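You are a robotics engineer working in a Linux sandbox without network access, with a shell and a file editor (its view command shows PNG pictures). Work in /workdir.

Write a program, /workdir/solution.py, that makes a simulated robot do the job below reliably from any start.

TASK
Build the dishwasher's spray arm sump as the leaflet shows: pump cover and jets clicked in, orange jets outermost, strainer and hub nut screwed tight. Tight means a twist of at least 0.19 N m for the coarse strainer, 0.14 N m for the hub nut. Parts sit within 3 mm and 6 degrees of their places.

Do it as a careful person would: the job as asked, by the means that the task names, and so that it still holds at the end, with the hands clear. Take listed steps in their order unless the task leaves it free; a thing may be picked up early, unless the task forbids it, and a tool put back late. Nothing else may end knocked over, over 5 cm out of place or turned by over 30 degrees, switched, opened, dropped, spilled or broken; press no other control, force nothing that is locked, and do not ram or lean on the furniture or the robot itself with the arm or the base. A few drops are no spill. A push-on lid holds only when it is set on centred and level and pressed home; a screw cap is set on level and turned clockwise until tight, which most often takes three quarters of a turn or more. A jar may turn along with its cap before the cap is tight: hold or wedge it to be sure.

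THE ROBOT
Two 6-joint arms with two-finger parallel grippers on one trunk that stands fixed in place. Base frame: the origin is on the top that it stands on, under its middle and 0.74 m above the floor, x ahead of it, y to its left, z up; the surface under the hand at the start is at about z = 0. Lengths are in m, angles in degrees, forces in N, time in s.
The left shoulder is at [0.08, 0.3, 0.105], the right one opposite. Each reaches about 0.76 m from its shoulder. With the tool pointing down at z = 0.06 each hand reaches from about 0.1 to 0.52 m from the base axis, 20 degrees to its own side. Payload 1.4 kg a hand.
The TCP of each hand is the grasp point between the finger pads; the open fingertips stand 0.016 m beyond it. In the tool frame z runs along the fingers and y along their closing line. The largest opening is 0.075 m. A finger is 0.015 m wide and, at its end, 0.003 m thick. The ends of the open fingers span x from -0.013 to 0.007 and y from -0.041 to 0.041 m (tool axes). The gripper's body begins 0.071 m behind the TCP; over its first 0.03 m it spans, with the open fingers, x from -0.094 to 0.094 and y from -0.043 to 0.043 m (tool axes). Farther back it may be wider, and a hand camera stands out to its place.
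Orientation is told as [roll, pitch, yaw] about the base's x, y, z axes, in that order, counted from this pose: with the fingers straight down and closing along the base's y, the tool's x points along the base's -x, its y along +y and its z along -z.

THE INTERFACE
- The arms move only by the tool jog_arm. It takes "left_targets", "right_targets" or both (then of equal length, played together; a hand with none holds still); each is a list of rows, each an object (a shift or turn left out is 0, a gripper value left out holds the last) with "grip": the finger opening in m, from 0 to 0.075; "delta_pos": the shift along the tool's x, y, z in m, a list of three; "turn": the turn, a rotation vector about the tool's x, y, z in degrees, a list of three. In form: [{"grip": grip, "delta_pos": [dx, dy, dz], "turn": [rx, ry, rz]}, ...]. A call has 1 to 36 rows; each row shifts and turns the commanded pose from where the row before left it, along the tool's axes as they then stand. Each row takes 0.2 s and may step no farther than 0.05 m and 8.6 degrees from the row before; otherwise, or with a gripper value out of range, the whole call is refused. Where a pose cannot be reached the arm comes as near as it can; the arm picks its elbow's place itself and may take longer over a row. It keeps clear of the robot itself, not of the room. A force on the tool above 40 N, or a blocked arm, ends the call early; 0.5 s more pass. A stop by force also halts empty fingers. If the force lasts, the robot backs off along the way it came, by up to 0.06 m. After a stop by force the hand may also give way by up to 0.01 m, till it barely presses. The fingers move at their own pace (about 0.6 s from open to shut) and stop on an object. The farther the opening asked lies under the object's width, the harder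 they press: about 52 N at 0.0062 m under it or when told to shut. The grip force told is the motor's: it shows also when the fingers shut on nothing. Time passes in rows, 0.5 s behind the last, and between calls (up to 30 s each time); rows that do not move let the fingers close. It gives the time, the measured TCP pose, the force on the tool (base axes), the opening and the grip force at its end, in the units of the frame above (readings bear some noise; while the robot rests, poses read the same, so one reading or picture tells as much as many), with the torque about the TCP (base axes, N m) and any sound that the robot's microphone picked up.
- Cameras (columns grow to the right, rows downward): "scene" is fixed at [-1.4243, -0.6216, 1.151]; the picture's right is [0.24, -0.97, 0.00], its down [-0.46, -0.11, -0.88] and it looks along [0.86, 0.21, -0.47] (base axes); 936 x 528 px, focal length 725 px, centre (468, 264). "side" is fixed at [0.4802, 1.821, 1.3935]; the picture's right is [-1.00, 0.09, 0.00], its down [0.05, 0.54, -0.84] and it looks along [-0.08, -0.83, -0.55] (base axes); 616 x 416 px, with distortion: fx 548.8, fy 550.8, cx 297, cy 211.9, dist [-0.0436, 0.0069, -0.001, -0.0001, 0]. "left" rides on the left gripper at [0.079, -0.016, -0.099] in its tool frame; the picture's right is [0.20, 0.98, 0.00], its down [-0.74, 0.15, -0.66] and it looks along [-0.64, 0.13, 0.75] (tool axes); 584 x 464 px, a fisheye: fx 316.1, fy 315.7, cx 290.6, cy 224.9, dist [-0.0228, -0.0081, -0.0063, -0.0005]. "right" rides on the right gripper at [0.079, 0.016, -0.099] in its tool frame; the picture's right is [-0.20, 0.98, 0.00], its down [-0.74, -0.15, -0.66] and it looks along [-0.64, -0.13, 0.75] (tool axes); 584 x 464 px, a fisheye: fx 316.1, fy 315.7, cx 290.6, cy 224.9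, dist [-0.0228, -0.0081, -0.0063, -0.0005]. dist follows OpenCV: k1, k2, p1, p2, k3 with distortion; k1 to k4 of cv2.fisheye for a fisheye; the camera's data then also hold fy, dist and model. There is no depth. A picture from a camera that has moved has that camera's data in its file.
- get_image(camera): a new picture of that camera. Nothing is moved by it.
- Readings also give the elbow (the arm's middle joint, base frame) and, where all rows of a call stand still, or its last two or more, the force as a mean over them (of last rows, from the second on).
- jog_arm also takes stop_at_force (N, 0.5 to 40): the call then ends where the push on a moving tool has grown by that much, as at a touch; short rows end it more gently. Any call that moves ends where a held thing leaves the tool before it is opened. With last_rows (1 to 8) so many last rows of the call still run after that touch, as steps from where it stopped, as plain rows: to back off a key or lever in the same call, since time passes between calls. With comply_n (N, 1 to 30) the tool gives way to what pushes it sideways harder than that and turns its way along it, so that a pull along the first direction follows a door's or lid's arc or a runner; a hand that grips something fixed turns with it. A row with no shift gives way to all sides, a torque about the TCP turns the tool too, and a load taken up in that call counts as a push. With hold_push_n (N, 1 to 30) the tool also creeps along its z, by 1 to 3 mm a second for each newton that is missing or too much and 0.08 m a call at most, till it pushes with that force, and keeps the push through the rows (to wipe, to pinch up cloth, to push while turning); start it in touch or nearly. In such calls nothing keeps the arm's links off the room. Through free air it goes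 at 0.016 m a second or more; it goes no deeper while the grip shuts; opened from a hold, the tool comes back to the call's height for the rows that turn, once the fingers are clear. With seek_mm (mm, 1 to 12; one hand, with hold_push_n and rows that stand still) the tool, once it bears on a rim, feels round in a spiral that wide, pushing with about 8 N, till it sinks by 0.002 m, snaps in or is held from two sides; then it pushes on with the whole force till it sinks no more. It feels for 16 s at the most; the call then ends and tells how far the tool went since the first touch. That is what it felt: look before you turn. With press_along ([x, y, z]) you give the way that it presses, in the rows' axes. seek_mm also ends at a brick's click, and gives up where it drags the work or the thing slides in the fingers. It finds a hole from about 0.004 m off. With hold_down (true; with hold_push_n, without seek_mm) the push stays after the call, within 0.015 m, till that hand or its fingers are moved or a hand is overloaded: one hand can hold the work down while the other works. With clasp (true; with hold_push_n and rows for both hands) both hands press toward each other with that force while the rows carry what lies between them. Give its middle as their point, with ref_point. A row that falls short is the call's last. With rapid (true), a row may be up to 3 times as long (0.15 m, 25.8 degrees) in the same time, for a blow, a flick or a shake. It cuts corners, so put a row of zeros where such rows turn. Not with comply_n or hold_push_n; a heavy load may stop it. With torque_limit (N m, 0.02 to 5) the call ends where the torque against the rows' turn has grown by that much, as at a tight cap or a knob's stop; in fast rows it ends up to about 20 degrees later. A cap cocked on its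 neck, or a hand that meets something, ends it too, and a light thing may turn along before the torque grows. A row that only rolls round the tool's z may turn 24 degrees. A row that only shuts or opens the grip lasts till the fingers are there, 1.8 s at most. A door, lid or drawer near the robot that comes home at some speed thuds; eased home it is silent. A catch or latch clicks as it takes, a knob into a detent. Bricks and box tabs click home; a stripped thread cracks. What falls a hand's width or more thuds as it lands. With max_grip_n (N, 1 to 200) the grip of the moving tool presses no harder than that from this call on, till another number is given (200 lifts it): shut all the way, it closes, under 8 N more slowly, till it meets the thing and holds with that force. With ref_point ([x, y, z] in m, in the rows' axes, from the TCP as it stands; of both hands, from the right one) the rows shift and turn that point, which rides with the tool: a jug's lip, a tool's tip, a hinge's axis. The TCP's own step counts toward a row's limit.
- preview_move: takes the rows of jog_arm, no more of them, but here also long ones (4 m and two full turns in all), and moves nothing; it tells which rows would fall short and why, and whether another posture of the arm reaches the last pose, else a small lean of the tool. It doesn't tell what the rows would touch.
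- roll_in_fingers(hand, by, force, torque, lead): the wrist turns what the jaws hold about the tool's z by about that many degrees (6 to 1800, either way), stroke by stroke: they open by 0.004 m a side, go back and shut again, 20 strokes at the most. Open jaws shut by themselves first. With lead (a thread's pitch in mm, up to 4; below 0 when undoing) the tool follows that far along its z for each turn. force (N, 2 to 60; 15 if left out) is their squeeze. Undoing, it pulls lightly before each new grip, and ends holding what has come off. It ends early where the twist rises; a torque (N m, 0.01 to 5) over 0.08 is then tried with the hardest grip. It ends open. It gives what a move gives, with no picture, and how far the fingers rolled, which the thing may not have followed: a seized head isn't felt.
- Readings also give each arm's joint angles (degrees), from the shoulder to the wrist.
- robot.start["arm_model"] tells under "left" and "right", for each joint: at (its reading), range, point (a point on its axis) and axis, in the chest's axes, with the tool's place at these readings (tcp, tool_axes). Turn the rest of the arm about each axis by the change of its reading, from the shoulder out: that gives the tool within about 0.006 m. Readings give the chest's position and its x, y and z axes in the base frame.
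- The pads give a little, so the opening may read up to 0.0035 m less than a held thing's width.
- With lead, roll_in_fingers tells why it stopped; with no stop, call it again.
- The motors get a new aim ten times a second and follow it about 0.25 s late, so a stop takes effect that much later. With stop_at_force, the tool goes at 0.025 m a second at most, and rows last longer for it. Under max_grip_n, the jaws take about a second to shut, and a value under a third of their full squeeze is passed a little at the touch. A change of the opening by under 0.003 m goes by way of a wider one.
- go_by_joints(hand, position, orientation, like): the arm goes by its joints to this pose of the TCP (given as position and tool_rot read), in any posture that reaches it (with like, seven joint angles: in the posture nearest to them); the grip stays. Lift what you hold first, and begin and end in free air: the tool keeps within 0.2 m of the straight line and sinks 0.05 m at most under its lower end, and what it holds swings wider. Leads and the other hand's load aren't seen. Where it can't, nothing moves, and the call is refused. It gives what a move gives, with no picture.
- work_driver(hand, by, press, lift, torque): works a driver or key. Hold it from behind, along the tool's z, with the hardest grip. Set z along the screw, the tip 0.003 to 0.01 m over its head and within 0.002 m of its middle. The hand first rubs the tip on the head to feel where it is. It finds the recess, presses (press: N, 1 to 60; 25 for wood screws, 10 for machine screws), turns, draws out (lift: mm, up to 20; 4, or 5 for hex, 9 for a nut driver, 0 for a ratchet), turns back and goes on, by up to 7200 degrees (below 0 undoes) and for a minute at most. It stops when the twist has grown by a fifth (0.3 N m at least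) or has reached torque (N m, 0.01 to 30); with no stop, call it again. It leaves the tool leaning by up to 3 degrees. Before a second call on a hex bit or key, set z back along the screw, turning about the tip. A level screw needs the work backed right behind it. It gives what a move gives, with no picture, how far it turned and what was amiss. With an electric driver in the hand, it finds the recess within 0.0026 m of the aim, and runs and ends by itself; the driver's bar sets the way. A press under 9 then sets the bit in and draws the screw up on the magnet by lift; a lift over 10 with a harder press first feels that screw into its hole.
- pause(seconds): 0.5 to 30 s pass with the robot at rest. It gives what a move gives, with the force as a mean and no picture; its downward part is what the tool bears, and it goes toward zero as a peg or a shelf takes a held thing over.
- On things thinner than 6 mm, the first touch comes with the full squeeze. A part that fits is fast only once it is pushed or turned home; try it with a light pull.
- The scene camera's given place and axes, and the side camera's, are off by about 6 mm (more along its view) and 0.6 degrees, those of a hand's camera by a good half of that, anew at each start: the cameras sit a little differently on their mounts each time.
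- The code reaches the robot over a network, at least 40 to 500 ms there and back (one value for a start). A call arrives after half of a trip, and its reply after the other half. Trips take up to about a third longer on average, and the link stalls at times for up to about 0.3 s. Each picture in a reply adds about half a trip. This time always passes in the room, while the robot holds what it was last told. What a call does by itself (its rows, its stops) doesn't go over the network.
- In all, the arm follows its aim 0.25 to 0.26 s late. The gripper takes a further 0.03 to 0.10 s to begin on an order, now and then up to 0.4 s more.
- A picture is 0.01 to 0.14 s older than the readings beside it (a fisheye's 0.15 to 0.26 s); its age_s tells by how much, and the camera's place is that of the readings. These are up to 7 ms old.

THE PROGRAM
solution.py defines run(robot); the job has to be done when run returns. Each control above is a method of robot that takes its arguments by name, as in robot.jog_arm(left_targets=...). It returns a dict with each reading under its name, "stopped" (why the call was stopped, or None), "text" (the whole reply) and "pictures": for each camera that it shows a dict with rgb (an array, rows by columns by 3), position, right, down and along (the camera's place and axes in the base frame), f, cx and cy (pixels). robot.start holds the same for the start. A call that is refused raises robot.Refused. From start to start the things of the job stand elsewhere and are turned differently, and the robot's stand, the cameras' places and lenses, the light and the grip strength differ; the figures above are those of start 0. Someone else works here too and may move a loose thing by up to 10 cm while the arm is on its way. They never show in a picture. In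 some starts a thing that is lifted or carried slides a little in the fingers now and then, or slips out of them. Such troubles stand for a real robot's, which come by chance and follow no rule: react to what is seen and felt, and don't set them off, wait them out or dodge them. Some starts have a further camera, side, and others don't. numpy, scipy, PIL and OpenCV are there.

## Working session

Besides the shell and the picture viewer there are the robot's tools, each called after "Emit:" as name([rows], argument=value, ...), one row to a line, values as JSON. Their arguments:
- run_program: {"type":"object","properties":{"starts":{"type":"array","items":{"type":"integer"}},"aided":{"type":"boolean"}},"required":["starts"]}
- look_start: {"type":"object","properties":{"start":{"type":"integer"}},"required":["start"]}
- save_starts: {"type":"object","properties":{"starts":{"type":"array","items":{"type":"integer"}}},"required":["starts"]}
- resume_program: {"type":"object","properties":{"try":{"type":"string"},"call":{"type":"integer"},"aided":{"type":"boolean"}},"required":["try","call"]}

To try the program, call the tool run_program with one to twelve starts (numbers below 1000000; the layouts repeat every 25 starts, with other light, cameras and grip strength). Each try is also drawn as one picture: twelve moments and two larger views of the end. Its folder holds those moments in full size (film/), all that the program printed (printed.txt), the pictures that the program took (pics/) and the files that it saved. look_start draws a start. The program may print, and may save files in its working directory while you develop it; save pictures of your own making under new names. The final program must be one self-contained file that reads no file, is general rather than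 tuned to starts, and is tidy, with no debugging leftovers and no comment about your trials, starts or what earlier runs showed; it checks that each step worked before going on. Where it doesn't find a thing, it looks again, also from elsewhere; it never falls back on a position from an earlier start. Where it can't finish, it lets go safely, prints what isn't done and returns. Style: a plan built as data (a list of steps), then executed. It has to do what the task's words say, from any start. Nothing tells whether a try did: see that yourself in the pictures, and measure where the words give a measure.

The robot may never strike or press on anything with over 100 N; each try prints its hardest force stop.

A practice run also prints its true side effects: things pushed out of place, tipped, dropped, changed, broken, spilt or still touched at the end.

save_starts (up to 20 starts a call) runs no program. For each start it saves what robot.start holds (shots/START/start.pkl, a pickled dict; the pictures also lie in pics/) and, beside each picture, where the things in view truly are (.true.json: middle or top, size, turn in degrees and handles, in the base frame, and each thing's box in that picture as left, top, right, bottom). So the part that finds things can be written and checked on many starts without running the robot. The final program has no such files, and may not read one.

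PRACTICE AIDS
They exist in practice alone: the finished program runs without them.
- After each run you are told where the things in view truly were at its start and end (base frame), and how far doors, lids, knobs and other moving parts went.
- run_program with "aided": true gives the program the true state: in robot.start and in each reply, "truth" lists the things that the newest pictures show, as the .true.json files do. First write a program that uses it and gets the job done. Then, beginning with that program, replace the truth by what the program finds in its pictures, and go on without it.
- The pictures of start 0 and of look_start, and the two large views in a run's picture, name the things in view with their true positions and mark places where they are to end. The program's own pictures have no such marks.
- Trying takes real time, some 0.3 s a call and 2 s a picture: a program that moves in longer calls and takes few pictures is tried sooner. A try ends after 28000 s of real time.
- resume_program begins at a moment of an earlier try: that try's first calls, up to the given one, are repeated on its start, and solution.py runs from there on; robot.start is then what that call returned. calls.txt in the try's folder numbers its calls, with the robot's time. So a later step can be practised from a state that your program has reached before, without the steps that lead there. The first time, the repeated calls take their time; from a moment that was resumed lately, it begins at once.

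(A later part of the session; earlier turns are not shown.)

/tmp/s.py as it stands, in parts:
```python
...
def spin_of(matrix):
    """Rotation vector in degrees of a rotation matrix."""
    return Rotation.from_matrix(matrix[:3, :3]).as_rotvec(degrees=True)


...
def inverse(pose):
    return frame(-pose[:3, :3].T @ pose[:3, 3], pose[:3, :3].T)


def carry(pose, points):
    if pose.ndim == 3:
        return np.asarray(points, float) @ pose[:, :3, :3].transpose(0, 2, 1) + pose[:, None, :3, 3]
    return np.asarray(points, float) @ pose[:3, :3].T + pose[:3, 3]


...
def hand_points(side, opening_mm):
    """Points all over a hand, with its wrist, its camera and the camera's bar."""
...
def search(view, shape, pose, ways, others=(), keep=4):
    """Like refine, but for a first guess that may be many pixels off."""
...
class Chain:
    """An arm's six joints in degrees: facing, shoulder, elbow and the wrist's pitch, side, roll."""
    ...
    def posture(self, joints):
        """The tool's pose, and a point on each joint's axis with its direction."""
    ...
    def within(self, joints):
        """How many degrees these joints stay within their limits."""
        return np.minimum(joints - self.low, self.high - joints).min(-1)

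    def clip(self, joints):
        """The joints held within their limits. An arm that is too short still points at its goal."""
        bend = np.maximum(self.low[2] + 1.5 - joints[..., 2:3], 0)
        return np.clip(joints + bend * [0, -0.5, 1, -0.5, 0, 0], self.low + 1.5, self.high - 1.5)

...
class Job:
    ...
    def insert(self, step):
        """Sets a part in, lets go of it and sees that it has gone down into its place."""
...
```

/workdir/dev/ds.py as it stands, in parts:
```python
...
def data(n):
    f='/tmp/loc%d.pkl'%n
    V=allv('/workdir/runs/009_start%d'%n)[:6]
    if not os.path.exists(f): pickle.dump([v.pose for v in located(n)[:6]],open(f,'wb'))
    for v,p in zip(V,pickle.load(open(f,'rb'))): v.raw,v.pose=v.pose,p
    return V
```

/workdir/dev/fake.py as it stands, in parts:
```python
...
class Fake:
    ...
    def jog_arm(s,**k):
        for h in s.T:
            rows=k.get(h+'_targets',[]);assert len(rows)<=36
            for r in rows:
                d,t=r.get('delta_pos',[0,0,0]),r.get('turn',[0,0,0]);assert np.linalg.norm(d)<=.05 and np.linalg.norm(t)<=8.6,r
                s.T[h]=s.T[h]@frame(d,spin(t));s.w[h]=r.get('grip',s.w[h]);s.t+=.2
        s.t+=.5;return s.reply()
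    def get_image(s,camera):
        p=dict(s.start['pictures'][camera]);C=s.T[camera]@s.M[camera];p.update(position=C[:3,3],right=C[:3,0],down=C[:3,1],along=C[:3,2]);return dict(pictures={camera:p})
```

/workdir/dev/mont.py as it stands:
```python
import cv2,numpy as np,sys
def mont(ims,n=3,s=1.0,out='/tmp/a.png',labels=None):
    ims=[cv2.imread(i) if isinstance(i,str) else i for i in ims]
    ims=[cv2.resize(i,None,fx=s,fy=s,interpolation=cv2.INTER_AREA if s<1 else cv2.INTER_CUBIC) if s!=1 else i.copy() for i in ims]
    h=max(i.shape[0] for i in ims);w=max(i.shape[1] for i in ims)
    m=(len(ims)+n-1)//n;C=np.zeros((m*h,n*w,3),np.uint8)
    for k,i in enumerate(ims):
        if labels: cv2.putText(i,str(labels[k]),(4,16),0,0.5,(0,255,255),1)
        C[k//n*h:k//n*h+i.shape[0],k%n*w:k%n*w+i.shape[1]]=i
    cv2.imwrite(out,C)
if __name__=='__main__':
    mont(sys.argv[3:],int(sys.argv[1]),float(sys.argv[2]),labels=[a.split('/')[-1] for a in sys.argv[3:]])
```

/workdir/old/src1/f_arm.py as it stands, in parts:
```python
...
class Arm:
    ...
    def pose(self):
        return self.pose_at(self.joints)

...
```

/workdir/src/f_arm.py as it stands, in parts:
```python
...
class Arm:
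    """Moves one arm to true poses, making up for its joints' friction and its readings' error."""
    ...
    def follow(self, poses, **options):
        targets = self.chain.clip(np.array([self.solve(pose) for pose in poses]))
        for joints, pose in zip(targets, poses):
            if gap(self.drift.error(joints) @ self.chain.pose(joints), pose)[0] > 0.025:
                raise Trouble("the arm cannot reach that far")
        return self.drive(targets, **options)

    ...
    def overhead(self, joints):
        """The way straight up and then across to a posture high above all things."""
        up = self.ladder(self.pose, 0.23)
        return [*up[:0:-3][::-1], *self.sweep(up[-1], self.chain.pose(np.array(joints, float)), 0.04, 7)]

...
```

View /tmp/a.png

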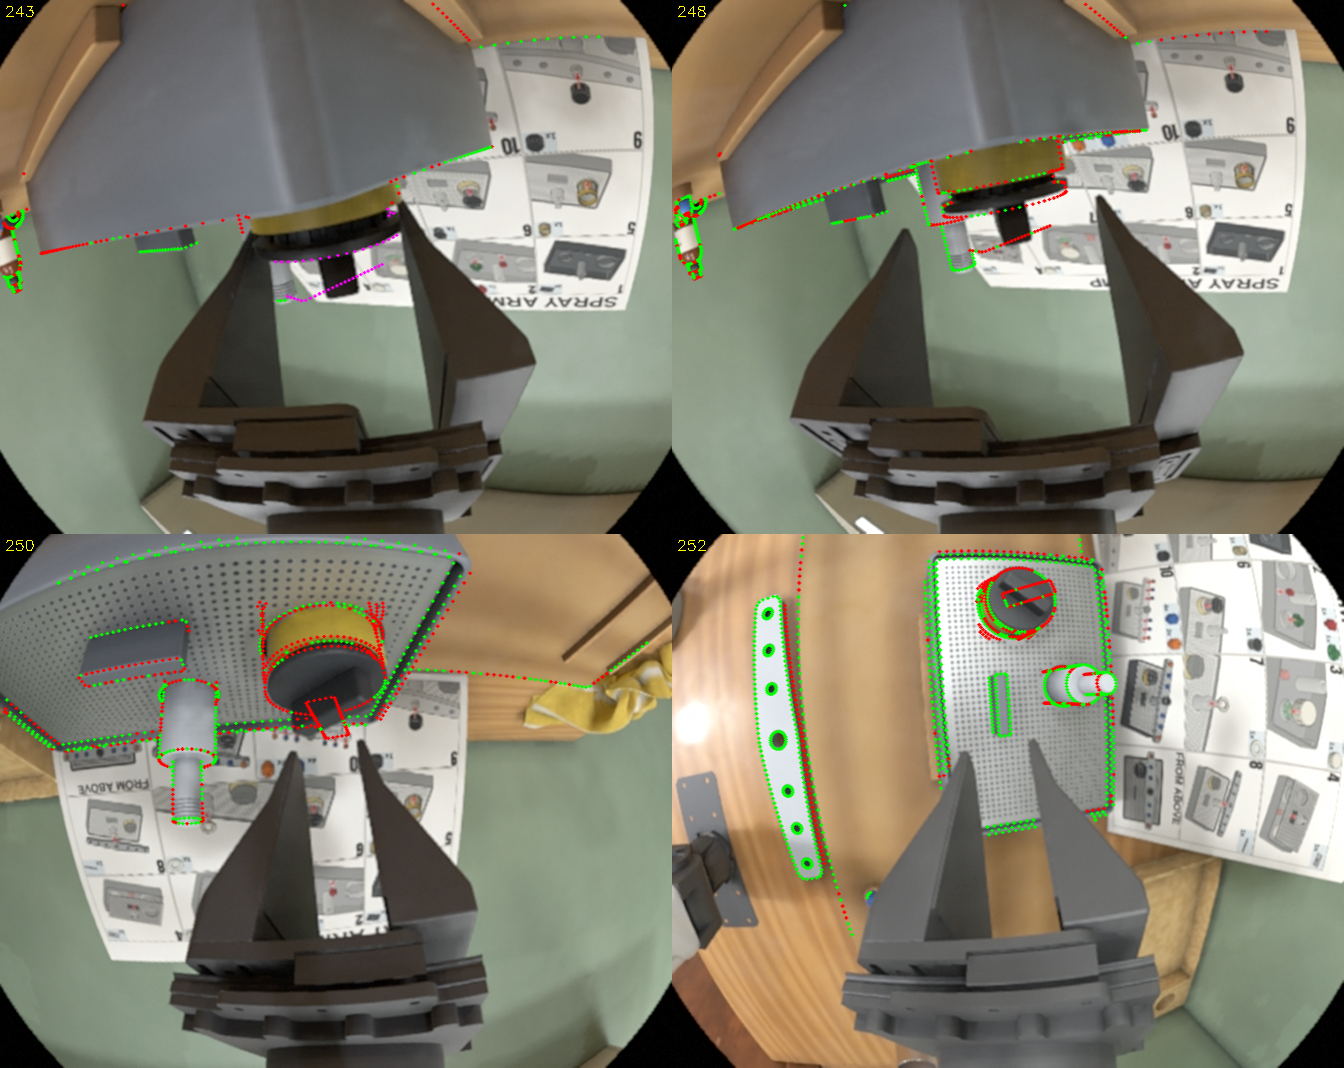

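```bash
cd /workdir; grep -n "strainer" runs/018_start163/dev.txt | grep -vE "spot|tilt [0-9]+ \[" | head -30 | cut -c1-220; dev/lg 018_start163 "===== screw coarse strainer 0" "probe got" | head -60
```

```text
58:  find coarse strainer [75.8 162.3 430.3 -601.5 29.0 78.8]
465:===== screw coarse strainer 0
469:grasp coarse strainer width 55.40 tool z [14.6 -28.5 -94.7] joints [-41.8 38.5 58.3 65.7 -6.6 -49.8]
472:  sight coarse strainer 0.78 93 by [0.7 -1.4 -1.5] [2.1 0.3 1.1] at [430.9 -602.9 27.5] TRUE [441.0 -604.0 26.0] tilt 83 yaw -148.0 err [-10.7 2.5 3.0]
475:  sight coarse strainer 0.78 90 by [-0.2 -0.4 -0.8] [1.4 0.0 -0.0] at [430.8 -603.3 26.7] TRUE [441.0 -604.0 26.0] tilt 83 yaw -148.0 err [-10.1 1.1 1.5]
481:  sight coarse strainer 0.78 87 by [0.4 0.1 0.3] [0.3 0.1 0.2] at [431.2 -603.2 27.0] TRUE [441.0 -604.0 26.0] tilt 83 yaw -148.0 err [-10.2 0.7 0.7]
507:  find coarse strainer [64.8 154.3 421.4 -429.2 42.6 77.2]
511:grasp coarse strainer width 55.40 tool z [-3.5 -22.3 -97.4] joints [-6.2 29.9 71.8 78.9 -13.1 65.2]
514:  sight coarse strainer 0.56 69 by [0.7 0.9 0.0] [-0.8 0.4 0.3] at [422.1 -428.3 42.6] TRUE [428.0 -430.0 45.0] tilt 83 yaw -4.0 err [-6.6 0.8 -2.4]
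517:  sight coarse strainer 0.54 66 by [-0.3 -0.3 1.0] [-1.7 1.0 -0.1] at [421.9 -428.6 43.6] TRUE [428.0 -430.0 45.0] tilt 83 yaw -4.0 err [-5.9 1.7 -2.4]
521:  sight coarse strainer 0.53 64 by [-0.3 -0.2 0.4] [-0.8 0.6 -0.2] at [421.6 -428.8 44.0] TRUE [428.0 -430.0 45.0] tilt 83 yaw -4.0 err [-6.1 1.4 -1.4]
581:  sight coarse strainer 0.64 45 by [-0.6 1.0 -1.9] [0.0 0.1 1.8] at [423.7 -84.8 82.4] TRUE [420.0 -86.0 83.0] tilt 0 yaw -39.0 err [4.3 0.2 1.2]
582:grasp coarse strainer width 11.20 tool z [54.8 17.0 -81.9] joints [32.8 10.2 85.9 49.9 -8.9 -12.9]
585:  sight coarse strainer 0.31 34 by [-2.6 0.1 -0.5] [-0.0 -0.0 1.1] at [421.6 -85.7 81.9] TRUE [420.0 -86.0 83.0] tilt 0 yaw -39.0 err [4.3 0.2 -0.6]
586:TROUBLE the coarse strainer is not where it was 
587:===== screw coarse strainer 1
622:  sight coarse strainer 0 0 by [0.0 0.0 0.0] [0.0 0.0 0.0] at [424.3 -85.8 82.4] TRUE [420.0 -86.0 83.0] tilt 0 yaw -39.0 err [4.3 0.2 -0.6]
623:TROUBLE the coarse strainer is not seen on its thread 
624:===== screw coarse strainer 2
647:  confirm coarse strainer 0.56 108 [-0.4 0.6 -0.4]
660:  sight coarse strainer 0 0 by [0.0 0.0 0.0] [0.0 0.0 0.0] at [424.3 -85.8 82.0] TRUE [420.0 -86.0 83.0] tilt 0 yaw -39.0 err [4.3 0.2 -1.0]
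661:TROUBLE the coarse strainer is not seen on its thread 
662:===== screw coarse strainer 3
685:  confirm coarse strainer 0.55 99 [-0.5 0.7 0.1]
698:  sight coarse strainer 0 0 by [0.0 0.0 0.0] [0.0 0.0 0.0] at [424.3 -85.8 82.0] TRUE [420.0 -86.0 83.0] tilt 0 yaw -39.0 err [4.3 0.2 -1.0]
699:TROUBLE the coarse strainer is not seen on its thread 
700:===== screw coarse strainer 4
723:  confirm coarse strainer 0.58 106 [-0.5 0.6 0.1]
736:  sight coarse strainer 0 0 by [0.0 0.0 0.0] [0.0 0.0 0.0] at [424.3 -85.8 82.2] TRUE [420.0 -86.0 83.0] tilt 0 yaw -39.0 err [4.3 0.2 -0.8]
737:TROUBLE the coarse strainer is not seen on its thread 
===== screw coarse strainer 0
 lay 175.38 True [420 -427.5 44.3] axis [49.7 86.1 10.5]
grasp coarse strainer width 55.40 tool z [14.6 -28.5 -94.7] joints [-41.8 38.5 58.3 65.7 -6.6 -49.8]
 look 191 0.75 70 moved [0.5 4 0.4] [0.3 0.1 0.1] 
 sight coarse strainer 0.78 93 by [0.7 -1.4 -1.5] [2.1 0.3 1.1] at [430.9 -602.9 27.5] TRUE [441 -604 26] tilt 83 yaw -148 err [-10.7 2.5 3]
 look 193 0.75 67 moved [1.1 0.9 1.5] [-0.1 -0.2 0.1] 
 sight coarse strainer 0.78 90 by [-0.2 -0.4 -0.8] [1.4 0 -0] at [430.8 -603.3 26.7] TRUE [441 -604 26] tilt 83 yaw -148 err [-10.1 1.1 1.5]
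 look 196 0.71 61 moved [-0 0.7 -1.1] [0.1 0.1 0.1] 
 sight coarse strainer 0.78 87 by [0.4 0.1 0.3] [0.3 0.1 0.2] at [431.2 -603.2 27] TRUE [441 -604 26] tilt 83 yaw -148 err [-10.2 0.7 0.7]
 c198 r t333 [431.1 -614.4 39.5] w54.4 g36 F [-3.6 4.3 -0.1] {'max_grip_n': 40} 
 hold 0.76 68 0.80 71 centre [3 -0.3 11.1] turn [-0 0.2 -0.5]
 look 200 0 0 moved [0 0 0] [0 0 0] TRUE [442 -603 35] tilt 83 yaw -149 err [-9.7 0.3 1.4]
 hold 0.75 67 0.78 69 centre [2.9 -0.3 11.2] turn [-0 0.1 -0.5]
 look 202 0.62 144 moved [1.5 -0.6 -0.6] [0.1 -0.3 -0.1] TRUE [425 -435 65] tilt 84 yaw -14 err [-5.5 1.6 -0.7]
 hold 0.74 66 0.77 68 centre [3 -0.3 11.1] turn [-0 0.1 -0.5]
 look 204 0.63 137 moved [-0.1 -0.5 -0.4] [0.1 -0 -0] TRUE [424 -430 53] tilt 84 yaw -13 err [-5.5 1.3 -1.2]
 c208 r t351 [425 -416.8 56] w74.6 g0 F [0.2 -0.5 0] {'max_grip_n': 200} 
 look 211 0.71 420 moved [1.2 1 0.8] [-0.2 -0.3 0] 
 look 213 0.67 421 moved [-0.4 0.2 -0.7] [0 0.3 -0] 
 find coarse strainer [64.8 154.3 421.4 -429.2 42.6 77.2]
 TRUE [428 -430 45] tilt 83 yaw -4 err [-6.6 0.8 -2.4]
grasp coarse strainer width 55.40 tool z [-3.5 -22.3 -97.4] joints [-6.2 29.9 71.8 78.9 -13.1 65.2]
 look 215 0.75 336 moved [0.4 0 -0.6] [-0 -0.1 -0.1] 
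 sight coarse strainer 0.56 69 by [0.7 0.9 0] [-0.8 0.4 0.3] at [422.1 -428.3 42.6] TRUE [428 -430 45] tilt 83 yaw -4 err [-6.6 0.8 -2.4]
 look 217 0.79 170 moved [0.6 -0.4 0.6] [-0 -0.2 0] 
 sight coarse strainer 0.54 66 by [-0.3 -0.3 1] [-1.7 1 -0.1] at [421.9 -428.6 43.6] TRUE [428 -430 45] tilt 83 yaw -4 err [-5.9 1.7 -2.4]
 look 219 0.80 134 moved [0.3 -0.1 -0] [0 -0.1 0] 
 sight coarse strainer 0.53 64 by [-0.3 -0.2 0.4] [-0.8 0.6 -0.2] at [421.6 -428.8 44] TRUE [428 -430 45] tilt 83 yaw -4 err [-6.1 1.4 -1.4]
 c221 r t373 [426.5 -415.5 54.1] w53.7 g36 F [-0.5 -0.7 2.4] {'max_grip_n': 40} 
 hold 0.51 49 0.52 53 centre [0.9 -0.2 8.5] turn [0.1 0 -0.1]
 look 223 0.78 57 moved [-0.3 -0.7 -2.2] [-0 0.2 -0.1] TRUE [427 -430 54] tilt 83 yaw -4 err [-7.7 0.6 -2]
seat 41.02 joints [49.2 16.2 94.4 41.2 -61.4 -58.9]
 hold 0.58 56 0.59 57 centre [0.7 -0.2 8.6] turn [-0 0.1 0]
 look 225 0.67 174 moved [-0 -1.7 -1.1] [-0.2 0.1 -0.2] TRUE [419 -84 137] tilt 3 yaw -36 err [2.9 0.4 -0.9]
 sight fine filter 0.81 139 by [0.7 0.5 -1.3] [-0.1 0 -0] at [424.2 -85.4 56.1] TRUE [422 -86 57] tilt 0 yaw -57 err [1.4 0.1 0.4]
 seat off [-3 1.4 59] [-0.7 1.4 0.1]
 hold 0.56 54 0.58 56 centre [0.5 -0.2 8.7] turn [0 0.1 -0]
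 look 228 0.62 130 moved [0.3 0.2 0.2] [0 -0.1 0] TRUE [422 -84 124] tilt 1 yaw -36 err [3.3 -0.5 -0.3]
 sight fine filter 0.74 112 by [0.1 -0.5 -0.1] [0.1 0.1 0] at [424.3 -85.9 56] TRUE [422 -86 57] tilt 0 yaw -57 err [2.2 0.6 -0.9]
 seat off [1.4 1.1 46.7] [-0.4 -0.8 -0.4]
 probe got 34 42.46 [0 0 0]
```

```bash
cd /workdir; W=170 dev/ar 018_start168 4 40 45
```

```text
 seat off [0.3 0.6 1] [0.6 -0.8 -1.5]
 c406 r t773 [456.9 -170.5 135.6] w43.5 g50 F [2.4 -0.1 -0.9] 
 c407 r t774 [456.8 -170.4 135.7] w61.5 g0 F [2.7 0.4 0.1] {'max_grip_n': 200} 
 c408 r t776 [445 -179 159.6] w61.5 g0 F [0.5 1.9 -3.2] 
 look 409 0.62 123 moved [-0 -0.5 0.2] [-0 -0 0.1] 
 sight spray arm 0.65 137 by [-0.8 -0.8 0.5] [-0.1 0.1 0.1] at [460.4 -167.9 124.1] TRUE [463 -160 124] tilt 0 yaw 43 err [-1.8 -7.1 -0.4]
 SEATED [-0.8 -0.8 0.5]
===== screw hub nut 0
 lay 165.84 True [287.5 -52.5 34] axis [86.6 -50 0]
grasp hub nut width 32.20 tool z [-16.2 53.7 -82.8] joints [-46.1 2.5 130.6 77.9 14.8 -25.2]
 c410 r t783 [159.5 -320.6 98.8] w47.5 g0 F [2.8 -0.7 0.6] 
 look 411 0.85 134 moved [1.7 -0.5 0.8] [-0.2 -0.4 0.2] 
 sight hub nut 0.69 43 by [0.1 -0.2 0.2] [0 0 -0] at [145.6 -297 11.3] TRUE [152 -297 11] tilt 180 yaw -94 err [-6.5 0.2 0]
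 c412 r t786 [145.3 -315.6 39.1] w47.5 g0 F [1.1 0.6 2.4] 
 look 413 0.95 73 moved [0.2 0.1 0.5] [-0.1 -0.1 0.2] 
 sight hub nut 0.54 41 by [0.3 -0.9 0.5] [0.1 -0.3 0] at [145.9 -297.9 11.8] TRUE [152 -297 11] tilt 180 yaw -94 err [-6.4 0 0.3]
 c414 r t789 [150.3 -315.6 34.9] w47.5 g0 F [0.2 -1.9 2] 
 c415 r t790 [150.4 -310.9 29.5] w47.2 g0 F [-4.3 -8 11.1] 
 look 416 0.93 62 moved [-0.1 -0.6 0.2] [-0.1 -0 -0.1] 
 sight hub nut 0.68 52 by [0.7 -0.3 0.6] [-0.3 0.3 -0] at [146.6 -298.2 12.4] TRUE [152 -297 11] tilt 180 yaw -94 err [-6.1 -0.9 0.8]
 c417 r t793 [149.5 -308.7 25.8] w46.6 g0 F [-6.7 -11.1 19.2] 
 c418 r t795 [150.5 -309.7 26.3] w46.7 g0 F [-5.9 -4.8 15.8] 
 c419 r t796 [150.1 -309.9 26.5] w47.7 g0 F [-3.3 1.5 1.4] 
 c420 r t798 [149.1 -309.8 26.4] w47.7 g0 F [-2.2 -0.2 0.4] 
 look 421 0.94 71 moved [0.3 -0.2 0.3] [-0.1 -0.1 0] 
 sight hub nut 0.57 35 by [-0.7 0 -0.4] [0.1 -0.2 0] at [145.9 -298.1 12] TRUE [152 -297 11] tilt 180 yaw -94 err [-5.4 -1.2 1.4]
 c422 r t800 [150.7 -309.7 31.7] w46.7 g0 F [-8.3 -7.6 21.3] 
 c423 r t802 [150.6 -309.5 33.6] w47.2 g0 F [-5.9 -2.3 9.5] 
 c424 r t803 [152.8 -312.1 37.2] w47.6 g0 F [-1.3 1.8 -1.4] 
 c425 r t805 [149.6 -309 31.1] w47.4 g0 F [1.5 -3.6 4.8] 
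TROUBLE the fingers do not get round the hub nut 
===== screw hub nut 1
 c426 r t806 [149.9 -309.2 63.8] w47.5 g0 F [-0.3 0.8 -1.9] 
 look 427 0.85 171 moved [1 -0.7 0.1] [-0.1 -0.1 -0] 
 sump True 0.95 17 [428.5 -166 -0] -1.41
 sump False 0.98 17 [428.2 -166.4 -0] -1.20
 sump False 0.98 17 [428.1 -166.9 0.1] -1.17
 sump False 0.89 17 [427.6 -191.3 -0] -1.18
 sump False 0.99 17 [428.7 -141.4 -0] -1.19
 sump False 0.99 17 [428.2 -165.8 -0.1] -1.21
 sump False 0.89 17 [427.6 -191.8 0.1] -1.16
 sump False 0.99 17 [428.6 -141.9 0.1] -1.18
 sump False 0.89 17 [427.7 -190.8 -0.1] -1.20
 sump False 0.98 17 [428.8 -140.8 -0.1] -1.23
 sump False 0.07 2 [376 -166.2 -0] -2.74
 sump False 0.75 17 [427.1 -216.3 -0] -1.20
 sump False 0.89 17 [429.2 -116.4 0] -1.21
 sump False 0.04 1 [478.6 -166.4 -0] -1.35
 sump False 0.09 2 [385.7 -191.2 0] 0.44
 sump False 0.11 4 [373.5 -141.3 -0] -0.39
 sump False 0.75 17 [427.1 -216.8 0.1] -1.20
 sump False 0.89 17 [429.1 -116.9 0.1] -1.16
 sump False 0.74 17 [427.1 -215.9 -0.1] -1.17
 sump False 0.88 17 [429.4 -115.8 -0.1] -1.27
 sump False 0.02 0 [477.7 -191.3 -0] -1.79
 sump False 0.03 0 [479.1 -141.4 0] -1.28
 sump False 0.11 4 [372.5 -216.5 -0] -0.19
 sump False 0.11 4 [374 -116.4 -0] -0.46
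 sump False 0.05 1 [480.8 -216.4 0] -0.92
 sump False 0.04 1 [479.1 -116.4 0] -1.08
 sump False 0.14 6 [358.4 -166.4 0] -0.52
 sump False 0.72 17 [426.6 -241.3 -0] -1.21
 sump False 0.77 17 [429.8 -91.4 0] -1.24
 sump False 0.20 6 [515.5 -164.8 0.1] 4.41
 sump False 0.10 4 [356.9 -191.3 0] 0.06
 sump False 0.13 5 [362.6 -141.5 0] -1.07
 sump False 0.20 5 [516.9 -189.6 0.1] 4.59
 sump False 0.17 5 [513.6 -140 0.1] 4.75
 sump False 0.71 17 [426.6 -241.8 0.1] -1.20
 sump False 0.77 17 [429.7 -91.9 0.1] -1.20
 sump False 0.72 17 [426.6 -240.8 -0.1] -1.21
 sump False 0.77 17 [430 -90.8 -0.1] -1.27
 sump False 0.14 8 [358.1 -223.2 0] -0.63
 sump False 0.14 6 [359 -116.4 0] -0.52
 sump False 0.08 3 [372.7 -241.3 -0] -1.12
 sump False 0.11 4 [374.5 -91.4 -0] -0.54
```

```bash
cd /workdir; dev/py vw.py 018_start168 411 416 421 427; X='^  miss|spot |  tilt |confirm |option|sump (True|False)' W=200 dev/ar 018_start168 4 0 400 | head -50; grep -A3 "c42[6-9]" runs/018_start168/dev.txt | grep -E "c42" | cut -c1-300
```

```text
TROUBLE the fingers do not get round the hub nut 
===== screw hub nut 1
 c426 r t806 [149.9 -309.2 63.8] w47.5 g0 F [-0.3 0.8 -1.9] 
 look 427 0.85 171 moved [1 -0.7 0.1] [-0.1 -0.1 -0] 
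 c428 r t814 [149.8 -309.8 64.9] w47.5 g0 F [0 0 -2.5] 
 look 429 0.85 172 moved [-0 0 0.1] [0 0 0] 
 c430 r t821 [150 -310 65.2] w47.5 g0 F [0 1.2 -1] 
 look 431 0.86 173 moved [-0 0 0.1] [-0 0 0] 
 c432 r t828 [150.2 -310.2 65.4] w47.5 g0 F [0.3 -0.4 -1.4] 
 look 433 0.86 172 moved [0 -0 0.1] [-0 0 0] 
 c434 r t836 [150.4 -310.3 65.7] w47.5 g0 F [0.6 0.5 -1.7] 
 look 435 0.85 183 moved [0 -0 0] [-0 0 0] 
TROUBLE the sump is nowhere to be seen 
===== screw hub nut 2
 c436 r t843 [150.5 -310.4 65.8] w47.5 g0 F [0.5 0.9 -1.2] 
 look 437 0.86 184 moved [0.1 -0.1 -0] [-0 -0 0] 
 c438 r t851 [150.8 -310.5 66.1] w47.5 g0 F [0.4 -1 -1.2] 
 look 439 0.86 184 moved [-0 -0.2 0] [-0 0 -0.1] 
    c426 r t806 [149.9 -309.2 63.8] w47.5 g0 F [-0.3 0.8 -1.9] T[-0.04 -0.05 -0.05] lag [42.6 2.4 -47.6 -0.7 10.8 -57.0]  
    c428 r t814 [149.8 -309.8 64.9] w47.5 g0 F [0.0 0.0 -2.5] T[-0.05 -0.06 -0.01] lag [53.8 2.5 -47.7 -0.6 11.2 -56.5]  
```

View /tmp/a.png

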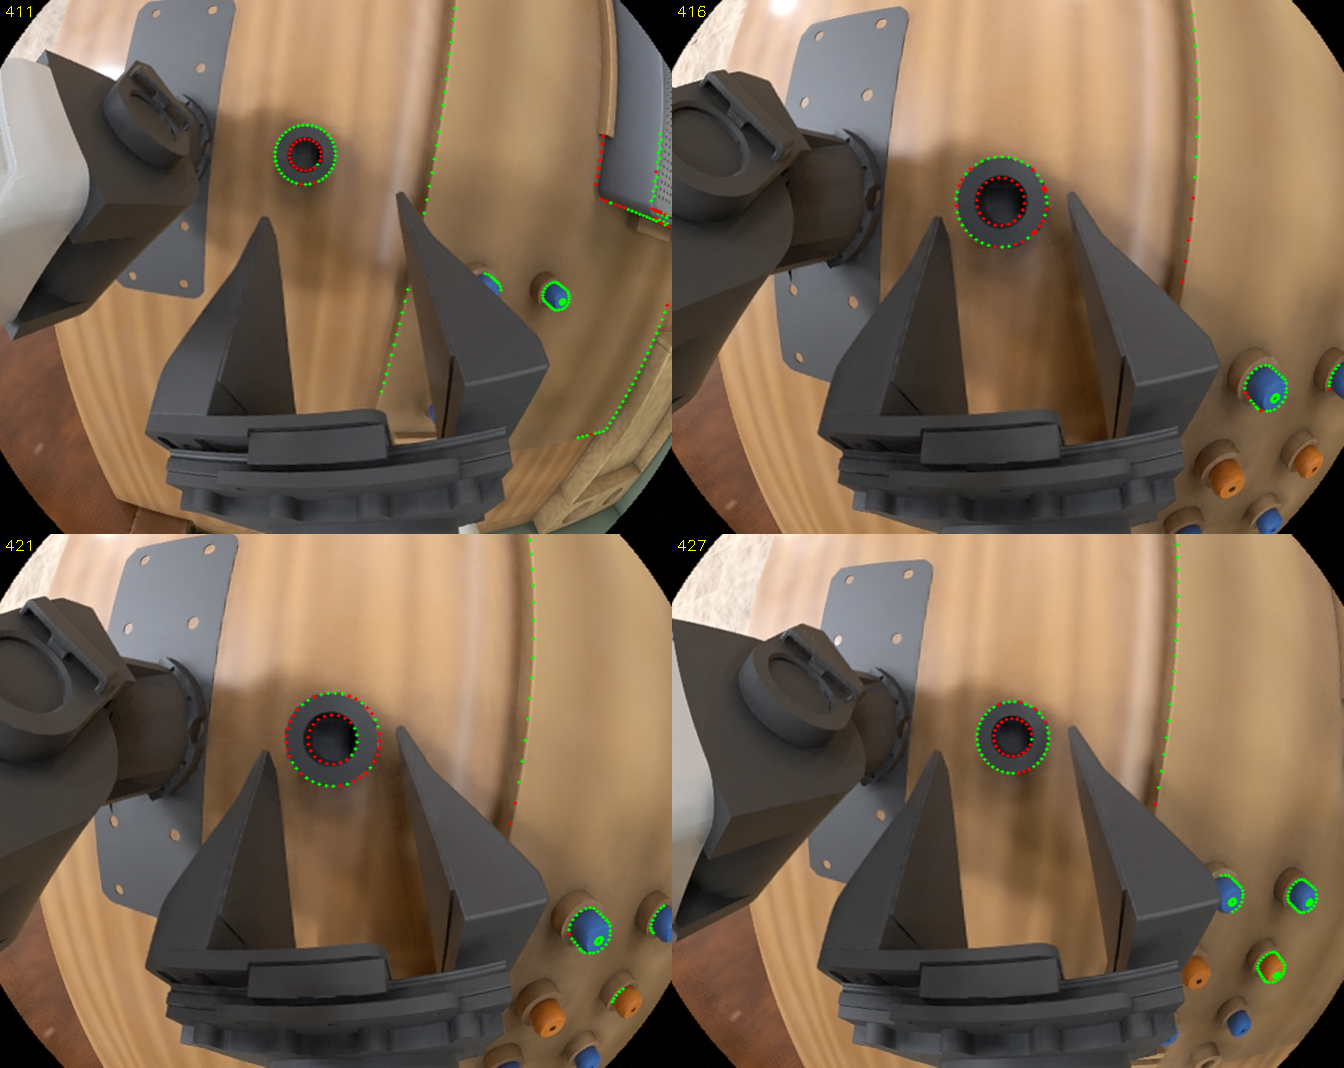

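```bash
cd /workdir; cat src/devlog.py; grep -nE "^ *(41[0-9]|42[0-9])" runs/018_start168/calls.txt | cut -c1-400; ls runs/018_start168; cat src/c_gripper.py
```

```text
import numpy as np,pickle,time,os,cv2
cv2.setNumThreads(1)
F=None;N=[0];V=[]
def f():
    global F
    if F is None: F=open('dev.txt','w',buffering=1)
    return F
def fmt(a):
    if isinstance(a,(np.ndarray,list,tuple)):
        try: return '['+' '.join('%.1f'%x for x in np.ravel(a))+']'
        except Exception: return str(a)
    if isinstance(a,(float,np.floating)): return '%.2f'%a
    return str(a)
def say(*a): f().write(' '.join(fmt(x) for x in a)+'\n')
def call(arm,opt):
    N[0]+=1;r=arm.reply
    extra=[l for l in r['text'].split('\n') if not l.startswith(("hardest","stops so far",'left','right','chest','time','head','truth'))]
    say('    c%d'%N[0],arm.side[0],'t%.0f'%r['time'],arm.pose[:3,3]*1000,'w%.1f'%(arm.opening*1000),'g%.0f'%r[arm.side+'_grip_force'],'F',arm.force,'T[%.2f %.2f %.2f]'%tuple(arm.torque),'lag',arm.aim-arm.joints,{k:v for k,v in opt.items() if k!='press_along'} or '',' | '.join(extra)[:300])
def view(v,bench,match=None,**k):
    N[0]+=1;os.makedirs('v',exist_ok=True);a=bench.arm
    for t in (a.truth if isinstance(getattr(a,'truth',None),list) else []): ALL[t['name'],tuple(np.round(t['centre'],2)) if 'jet' in t['name'] else 0]=t
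    d=dict(pose=v.pose,free=np.packbits(v.free),png=cv2.imencode('.png',v.rgb)[1],lens=(v.lens.focal,v.lens.centre,v.lens.terms),tool=a.pose,opening=a.opening,mount=a.mount,joints=a.joints,truth=getattr(a,'truth',None),
      things=[(t.kind.name,t.pose,t.placed) for t in bench.things],held=bench.things.index(bench.held) if bench.held else None,hold=bench.hold,ways=a.drift.ways(),drift=(a.drift.state,a.drift.covariance,a.drift.play),**k)
    pickle.dump(d,open('v/%04d.pkl'%N[0],'wb'));return N[0]
ALL={}
def truth(arm,thing,old=False):
    T=getattr(arm,'truth',None)
    if old: T=list(ALL.values())
    if not thing or not isinstance(T,list): return ''
    key=thing.kind.name.split()[-1];c=[t for t in T if key in t['name']]
    if not c: return ''
    t=min(c,key=lambda t:np.linalg.norm(t['centre']-thing.middle))
    return 'TRUE %s tilt %s yaw %s err %s'%(fmt(np.array(t['centre'])*1000),t['tilt'],t['yaw'],fmt((thing.middle-t['centre'])*1000))
410:410 783.2 s jog_arm
411:411 783.5 s get_image
412:412 786.0 s jog_arm
413:413 786.4 s get_image
414:414 788.6 s jog_arm
415:415 790.3 s jog_arm
416:416 790.7 s get_image
417:417 793.3 s jog_arm
418:418 794.6 s jog_arm
419:419 796.3 s jog_arm
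420:420 797.8 s jog_arm
421:421 798.1 s get_image
422:422 800.3 s jog_arm
423:423 801.6 s jog_arm
424:424 803.1 s jog_arm
425:425 805.1 s jog_arm
426:426 806.4 s jog_arm
427:427 806.8 s get_image
428:428 814.0 s jog_arm
429:429 814.4 s get_image
calls.txt
dev.txt
film
film.png
pics
printed.txt
solution.py
v
from b_shapes import *  # DEV


# ---------------------------------------------------------------- the gripper, in the tool frame

OPEN, TIP = 0.075, 0.016
FINGER_BACK = [(5.35, 2.8, 16), (5.9, 7.3, -11.4), (6.1, 24.8, -53.5)]
FINGER_FRONT = [(5.35, 0, 16), (5.4, 3.25, -58)]
FINGER_FAR = [(-5.35, 0, 16), (-17.5, 0.1, 3), (-51.9, 2.3, -36)]
FINGER_PIECES = [
    [(5.4, 0, 16), (5.4, 2.8, 16), (-5.4, 0, 16), (-5.4, 2.8, 16), (5.9, 7.3, -11.4),
     (5.4, 1, -11.4), (-17.5, 0, 3), (-30, 1, -11.4), (-30, 7, -11.4)],
    [(5.9, 7.3, -11.4), (5.4, 1, -11.4), (-30, 1, -11.4), (-30, 7, -11.4), (6.1, 25, -53),
     (6, 25.5, -76), (5.4, 3, -76), (-74, 3.5, -60), (-74, 25, -62)],
]
PALM = [(x, y, z) for x in (-90, 9) for y in (-48, 48) for z in (-68, -104)]


def finger_points(points, side, opening):
    return (np.array(points, float) + Y * opening / MM / 2) * [1, side, 1]


def finger_shape(opening):
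    shape = Shape()
    for side in (-1, 1):
        back, front, far = (finger_points(points, side, opening)
                            for points in (FINGER_BACK, FINGER_FRONT, FINGER_FAR))
        pad, slope = (0, -side, -0.06), (-1, 0, 0.7)
        for start, end, face, other, step in (
                (back[0], back[1], X, (0, side, 0.15), 2), (back[1], back[2], X, (0, side, 0.46), 2),
                (front[0], front[1], X, pad, 2), (front[0], back[0], X, Z, 1),
                (front[0], far[0], pad, Z, 1.5), (far[0], far[1], pad, slope, 2),
                (far[1], far[2], pad, slope, 3)):
            shape.line(start, end, face, other, BLACK, None, step)
    return shape


def filled(corners, step):
    """Points, about a step apart, along all lines between the corners of a convex piece."""
    points = np.vstack([np.linspace(a, b, int(np.linalg.norm(b - a) / step) + 2)
                        for a, b in combinations(np.array(corners, float), 2)])
    return points[np.unique(np.rint(points / step), axis=0, return_index=True)[1]]


@lru_cache(None)
def gripper_pieces(opening_mm):
    """Points on the convex pieces of the gripper that its camera sees."""
    pieces = [(finger_points(piece, side, opening_mm * MM), step)
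              for side in (-1, 1) for piece, step in zip(FINGER_PIECES, (4, 14))] + [(PALM, 20)]
    return [np.vstack([corners, filled(corners, step)]) * MM for corners, step in pieces]


@lru_cache(None)
def hand_points(side, opening_mm):
    """Points all over a hand, with its wrist, its camera and the camera's bar."""
    camera = np.array([87, 17 if side == "right" else -17, -109])
    box = camera + 17 * unit(list(product((-1, 0, 1), repeat=3)))
    bar = np.linspace((-44, 0, -102), camera + 7 * Z, 14)
    wrist = [heading(angle) * 32 + (-44, 0, z) for angle in range(0, 360, 45) for z in (-125, -160, -195)]
    return np.vstack([*gripper_pieces(opening_mm), np.vstack([box, bar, wrist]) * MM])
```

```bash
cd /workdir; cat dev/stub.py; cat dev/t5.py; cat > solution.py <<'E'
import numpy as np
from scipy.spatial.transform import Rotation
def run(robot):
    r=robot.start
    print(r['text']); print('STOPPED',r['stopped'])
    R=Rotation.from_euler('xyz',r['right_tool_rot'],degrees=True).as_matrix()@np.diag([-1.,1,-1])
    def rows(d,n): return [{'delta_pos':(R.T@np.array(d)).tolist()} for _ in range(n)]
    p=robot.preview_move(right_targets=rows([0,0,0.01],10)); print('PREVIEW up',{k:v for k,v in p.items() if k!='pictures'})
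    p=robot.preview_move(right_targets=rows([0.01,0,0],10)); print('PREVIEW out',{k:v for k,v in p.items() if k!='pictures'})
    p=robot.preview_move(right_targets=rows([-0.005,0,0],10)); print('PREVIEW in',{k:v for k,v in p.items() if k!='pictures'})
    robot.get_image(camera='scene')
    try: robot.get_image(camera='side')
    except Exception as e: print(e)
    r=robot.jog_arm(right_targets=rows([0.01,0,0],4)); print(r['text']); print('STOPPED',r['stopped'])
E
```

```text
import sys;sys.path.insert(0,'/workdir/dev')
from t5 import run
"""full program from src, with logging"""
import sys;sys.path.insert(0,'/workdir/src')
import n_job
from n_job import *
import os,re,traceback,time
def run(robot):
    try: n_job.run(robot)
    except Exception: say(traceback.format_exc());print(traceback.format_exc()[-500:])
    say('CPU',time.process_time())
```

Emit:
resume_program(try="018_start168", call=426)

```text
start 168: the program ran to its end; ended at 810 s after 6 calls; force stops 0; side effects: none; picture: runs/019_start168/film.png
truly, at the start (base frame, m): pump impeller middle [0.183, -0.508, 0.012], turned 16.0 degrees; check valve middle [0.323, -0.5, 0.035], turned -90.0 degrees; steel screen middle [0.373, 0.195, 0.039], turned 0.0 degrees; fine filter middle [0.481, -0.36, 0.049], turned -90.0 degrees; thrust washer middle [0.263, -0.498, 0.028], turned -90.0 degrees; new spray arm middle [0.196, -0.05, 0.023], turned 136.0 degrees; pump cover middle [0.487, -0.558, 0.014], turned -54.0 degrees; coarse strainer middle [0.478, -0.46, 0.049], turned -90.0 degrees; drive jet middle [0.265, -0.403, 0.033], turned -90.0 degrees; wash jet middle [0.323, -0.355, 0.033], turned -90.0 degrees; wash jet middle [0.323, -0.451, 0.033], turned -90.0 degrees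; wash jet middle [0.265, -0.355, 0.033], turned -90.0 degrees; wash jet middle [0.265, -0.451, 0.033], turned -90.0 degrees; drive jet middle [0.323, -0.403, 0.033], turned -90.0 degrees; steel brush cup middle [0.253, -0.61, 0.043], turned 0.0 degrees; dish towel middle [0.511, 0.316, 0.022], its own corners [[0.38, 0.371, 0.003], [0.47, 0.332, 0.001], [0.645, 0.288, 0.002], [0.508, 0.222, 0.0]], 22% lying open
truly, at the end (base frame, m): steel screen middle [0.43, -0.16, 0.081], turned -90.0 degrees; fine filter middle [0.421, -0.086, 0.057], turned 117.0 degrees; new spray arm middle [0.463, -0.16, 0.124], turned 43.0 degrees; coarse strainer middle [0.422, -0.085, 0.079], turned -18.0 degrees; hub nut middle [0.152, -0.297, 0.011], turned -94.0 degrees; wash jet middle [0.323, -0.355, 0.033], turned -90.0 degrees; wash jet middle [0.323, -0.451, 0.033], turned -90.0 degrees; wash jet middle [0.265, -0.451, 0.033], turned -90.0 degrees; drive jet middle [0.323, -0.403, 0.033], turned -90.0 degrees; sump board middle [0.373, -0.14, 0.017], turned -90.0 degrees; dishwasher sump middle [0.431, -0.16, 0.083], turned -90.0 degrees; steel brush cup middle [0.253, -0.61, 0.043], turned 0.0 degrees; small soap bottle middle [0.338, -0.615, 0.059], turned -90.0 degrees; dish towel middle [0.511, 0.315, 0.021], its own corners [[0.379, 0.371, 0.003], [0.47, 0.332, 0.001], [0.645, 0.288, 0.002], [0.507, 0.222, 0.0]], 22% lying open
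orce: 0.2
left_joint angles: [-35.4, -25.8, 0.0, 114.9, 73.3, 90.5, -0.8]
left_elbow: [-0.0165, 0.2492, 0.3443]
right_position: [0.1533, -0.3055, 0.0644]
right_tool_rot: [-6.9, 32.0, -76.1]
right_contact_force: [-0.3, 1.5, -0.7]
right_wrist_torque: [-0.07, -0.03, -0.02]
right_gripper_width: 0.0477
right_grip_force: 0.0
right_joint angles: [-40.5, -3.2, 0.0, 136.3, 77.5, 77.9, 30.3]
right_elbow: [0.0631, -0.3028, 0.3684]
right hand out of reach, approached as far as the arm can: row 2 (row 2: the arm would meet the robot's body; short by 0.006 m and 2.0 degrees)
right joints allow a turn about the tool's z of: [0.0, -30.0]
chest position: [-0.0, 0.0001, 0.105]
chest axes: [[1.0, 0.0, 0.0], [0.0, 1.0, 0.0], [0.0, 0.0, 1.0]]
STOPPED None
PREVIEW up {'stopped': None, 'text': "right hand would fall short: row 1, 2, 4, 5, 6, 7, 8, 9, 10 (row 1: the arm would meet the robot's body; short by 0.007 m and 0.0 degrees; no clear posture reaches the last pose from here)", 'right hand would fall short': "row 1, 2, 4, 5, 6, 7, 8, 9, 10 (row 1: the arm would meet the robot's body; short by 0.007 m and 0.0 degrees; no clear posture reaches the last pose from here)"}
PREVIEW out {'stopped': None, 'text': 'every row is in reach', 'every row is in reach': ''}
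PREVIEW in {'stopped': None, 'text': "right hand would fall short: row 1, 2, 3, 4, 5, 6, 7, 8, 9, 10 (row 1: the arm would meet the robot's body; short by 0.005 m and 0.0 degrees; no clear posture reaches the last pose from here)", 'right hand would fall short': "row 1, 2, 3, 4, 5, 6, 7, 8, 9, 10 (row 1: the arm would meet the robot's body; short by 0.005 m and 0.0 degrees; no clear posture reaches the last pose from here)"}
no such camera
time: 810.0
left_position: [0.2056, 0.4058, 0.1646]
left_tool_rot: [0.7, -17.7, 34.5]
left_contact_force: [0.3, -0.1, 0.7]
left_wrist_torque: [0.0, 0.01, 0.03]
left_gripper_width: 0.0751
left_grip_force: 0.0
left_joint angles: [-35.4, -25.8, 0.0, 114.9, 73.3, 90.5, -0.8]
left_elbow: [-0.0165, 0.2492, 0.3443]
right_position: [0.1843, -0.3054, 0.0696]
right_tool_rot: [-7.3, 32.2, -74.9]
right_contact_force: [-4.4, 1.3, -0.6]
right_wrist_torque: [0.01, 0.0, 0.09]
right_gripper_width: 0.0477
right_grip_force: 0.2
right_joint angles: [-34.2, 2.0, 0.0, 129.9, 78.0, 75.6, 34.7]
right_elbow: [0.0827, -0.3158, 0.3721]
right joints allow a turn about the tool's z of: [70.0, -170.0]
chest position: [-0.0, 0.0001, 0.105]
chest axes: [[1.0, 0.0, 0.0], [0.0, 1.0, 0.0], [0.0, 0.0, 1.0]]
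STOPPED None
```

```bash
cd /workdir; cat > solution.py <<'E'
import sys;sys.path.insert(0,'/workdir/src')
from f_arm import *
import re,pickle,time
def run(robot):
    arm=Arm(robot,'right');ch=arm.chain;rng=np.random.default_rng(0);data=[]
    arm.follow(arm.overhead((0,-5,78,90,25,-85)))
    start=ch.pose(arm.aim)
    def ok(j):
        p=ch.pose(j);w=carry(p,ch.wrist)-ch.base
        return ch.within(j)>4 and p[2,2]<-0.3 and 0.01<p[2,3]<0.3 and 0.10<np.hypot(*w[:2])<0.24 and abs(j[0])<70
    t0=time.time()
    for k in range(900):
        while True:
            j=rng.uniform(ch.low,ch.high)
            if ok(j): break
        J=[j]
        while len(J)<30:
            n=J[-1]+rng.normal(0,1,6)*[3,4,4,6,7,9]
            if ok(n): J.append(n)
        P=[start]+list(ch.pose(np.array(J)))
        rows=[{'delta_pos':(inverse(a)@b)[:3,3].tolist(),'turn':spin_of(inverse(a)@b).tolist()} for a,b in zip(P,P[1:])]
        try: t=robot.preview_move(right_targets=rows)['text']
        except robot.Refused as e: continue
        data.append((np.array(J),t))
        if time.time()-t0>420: break
    pickle.dump((data,robot.start['arm_model']['right'],robot.start['chest position']),open('pv.pkl','wb'))
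    print(len(data),[t[:150] for _,t in data[:3]])
E
```

```text
(no output)
```

Emit:
run_program(starts=[168], aided=true)

```text
start 168: the program ran to its end; ended at 203 s after 531 calls; force stops 0; side effects: none; picture: runs/020_start168/film.png
truly, at the start (base frame, m): pump impeller middle [0.183, -0.508, 0.012], turned 16.0 degrees; check valve middle [0.323, -0.5, 0.035], turned -90.0 degrees; steel screen middle [0.373, 0.195, 0.039], turned 0.0 degrees; fine filter middle [0.481, -0.36, 0.049], turned -90.0 degrees; thrust washer middle [0.263, -0.498, 0.028], turned -90.0 degrees; new spray arm middle [0.196, -0.05, 0.023], turned 136.0 degrees; pump cover middle [0.487, -0.558, 0.014], turned -54.0 degrees; coarse strainer middle [0.478, -0.46, 0.049], turned -90.0 degrees; drive jet middle [0.265, -0.403, 0.033], turned -90.0 degrees; wash jet middle [0.323, -0.355, 0.033], turned -90.0 degrees; wash jet middle [0.323, -0.451, 0.033], turned -90.0 degrees; wash jet middle [0.265, -0.355, 0.033], turned -90.0 degrees; wash jet middle [0.265, -0.451, 0.033], turned -90.0 degrees; drive jet middle [0.323, -0.403, 0.033], turned -90.0 degrees; steel brush cup middle [0.253, -0.61, 0.043], turned 0.0 degrees; dish towel middle [0.511, 0.316, 0.022], its own corners [[0.38, 0.371, 0.003], [0.47, 0.332, 0.001], [0.645, 0.288, 0.002], [0.508, 0.222, 0.0]], 22% lying open
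truly, at the end (base frame, m): pump impeller middle [0.183, -0.508, 0.012], turned 16.0 degrees; check valve middle [0.323, -0.5, 0.035], turned -90.0 degrees; steel screen middle [0.373, 0.195, 0.039], turned 0.0 degrees; fine filter middle [0.481, -0.36, 0.049], turned -90.0 degrees; thrust washer middle [0.263, -0.498, 0.028], turned -90.0 degrees; new spray arm middle [0.196, -0.05, 0.023], turned 136.0 degrees; pump cover middle [0.487, -0.558, 0.014], turned -54.0 degrees; coarse strainer middle [0.478, -0.46, 0.049], turned -90.0 degrees; hub nut middle [0.152, -0.297, 0.011], turned -94.0 degrees; drive jet middle [0.265, -0.403, 0.033], turned -90.0 degrees; wash jet middle [0.323, -0.355, 0.033], turned -90.0 degrees; wash jet middle [0.323, -0.451, 0.033], turned -90.0 degrees; wash jet middle [0.265, -0.355, 0.033], turned -90.0 degrees; wash jet middle [0.265, -0.451, 0.033], turned -90.0 degrees; drive jet middle [0.323, -0.403, 0.033], turned -90.0 degrees; dish towel middle [0.511, 0.316, 0.022], its own corners [[0.38, 0.371, 0.003], [0.47, 0.332, 0.001], [0.645, 0.288, 0.002], [0.508, 0.222, 0.0]], 22% lying open
530 ["right hand would fall short: row 5, 6, 7 (row 5: the arm would meet the robot's body; short by 0.006 m and 2.0 degrees; another posture of the arm rea", 'right hand would fall short: row 1, 2, 3, 4, 5, 6, 7, 8, 9, 10, 11, 12, 13, 14, 15, 16, 17, 18, 19, 20, 21, 22, 23, 24, 25 (row 1: joint 6 at its end ', 'right hand would fall short: row 1 (row 1: joint 4 at its end (1 is at the shoulder); short by 0.196 m and 148.0 degrees; another posture of the arm r']
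```

```bash
cd /workdir; cp dev/stub.py solution.py; cat > dev/selfc.py <<'E'
from fit import *
from f_arm import *
import re,collections
data,model,chest=pickle.load(open('/workdir/runs/020_start168/pv.pkl','rb'))
ch=Chain(model,chest)
J=[];L=[];why=collections.Counter()
for js,t in data:
    m=re.search(r'short: row ([\d, ]+) \(row \d+: ([^;]*);',t)
    bad=set()
    if m:
        bad={int(x) for x in m.group(1).split(',')};why[m.group(2)]+=1
    # keep rows after the first reached one, up to and including the first short one that follows a reached one
    first=next((i for i in range(len(js)) if i+1 not in bad),None)
    if first is None: continue
    for i in range(first,len(js)):
        if i+1 not in bad: J.append(js[i]);L.append(0)
        elif i not in bad: J.append(js[i]);L.append(1)
print(why)
J=np.array(J);L=np.array(L);print(len(L),L.sum())
pickle.dump((J,L),open('/tmp/jl.pkl','wb'))
P,pts,ax=ch.posture(J)
print('low',ch.low,'high',ch.high,ch.shoulder,ch.links,ch.wrist)
w=np.hypot(*(pts[:,4,:2]-ch.base[:2]).T)
H=carry(P,hand_points('right',75))
def seg(p,a,b):
    d=b-a;t=np.clip(((p-a[:,None])*d[:,None]).sum(-1)/(d*d).sum(-1)[:,None],0,1)
    return np.linalg.norm(p-a[:,None]-t[...,None]*d[:,None],axis=-1)
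base=np.tile(ch.base,(len(J),1))
f={'wrist r':w,'hand-base':seg(H,base,base+Z*0.105).min(1),'hand-upper':seg(H,pts[:,1],pts[:,2]).min(1),'hand-fore':seg(H,pts[:,2],pts[:,3]).min(1),'elbow':-J[:,2]/1000,
 'wrist-base':seg(pts[:,4:5],base,base+Z*.105).min(1),'wrist-upper':seg(pts[:,4:5],pts[:,1],pts[:,2]).min(1)}
for k,v in f.items(): print(k,'bad',np.percentile(v[L==1]*1000,[0,5,25,50,75,90,95,99,100]).round(),'good',np.percentile(v[L==0]*1000,[0,1,5,25,50]).round())
E
dev/py selfc.py
```

```text
Counter({"the arm would meet the robot's body": 176, 'joint 4 at its end (1 is at the shoulder)': 120, 'joint 6 at its end (1 is at the shoulder)': 56, 'joint 4, 6 at its end (1 is at the shoulder)': 2})
10259 267
low [-148.   -88.     8.   -74.2  -88.  -118. ] high [173.  118.  161.3 101.8  88.  118. ] [0.  0.1] [0.3 0.3 0.1] [-0.  -0.  -0.2]
wrist r bad [100. 106. 122. 146. 175. 194. 204. 218. 229.] good [100. 104. 113. 145. 177.]
hand-base bad [ 14.  31.  49.  59.  71.  87. 100. 150. 159.] good [ 40.  65.  81. 114. 149.]
hand-upper bad [  3.  19.  36.  46.  59.  78.  88. 133. 142.] good [ 30.  50.  64.  96. 129.]
hand-fore bad [31. 32. 33. 36. 43. 47. 50. 54. 55.] good [31. 31. 32. 34. 37.]
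elbow bad [-156. -150. -141. -133. -128. -123. -120. -117. -116.] good [-157. -155. -151. -139. -127.]
wrist-base bad [106. 124. 151. 169. 193. 211. 218. 228. 233.] good [102. 127. 148. 192. 226.]
wrist-upper bad [ 86. 107. 134. 150. 168. 185. 190. 196. 213.] good [ 82. 110. 131. 173. 204.]
```

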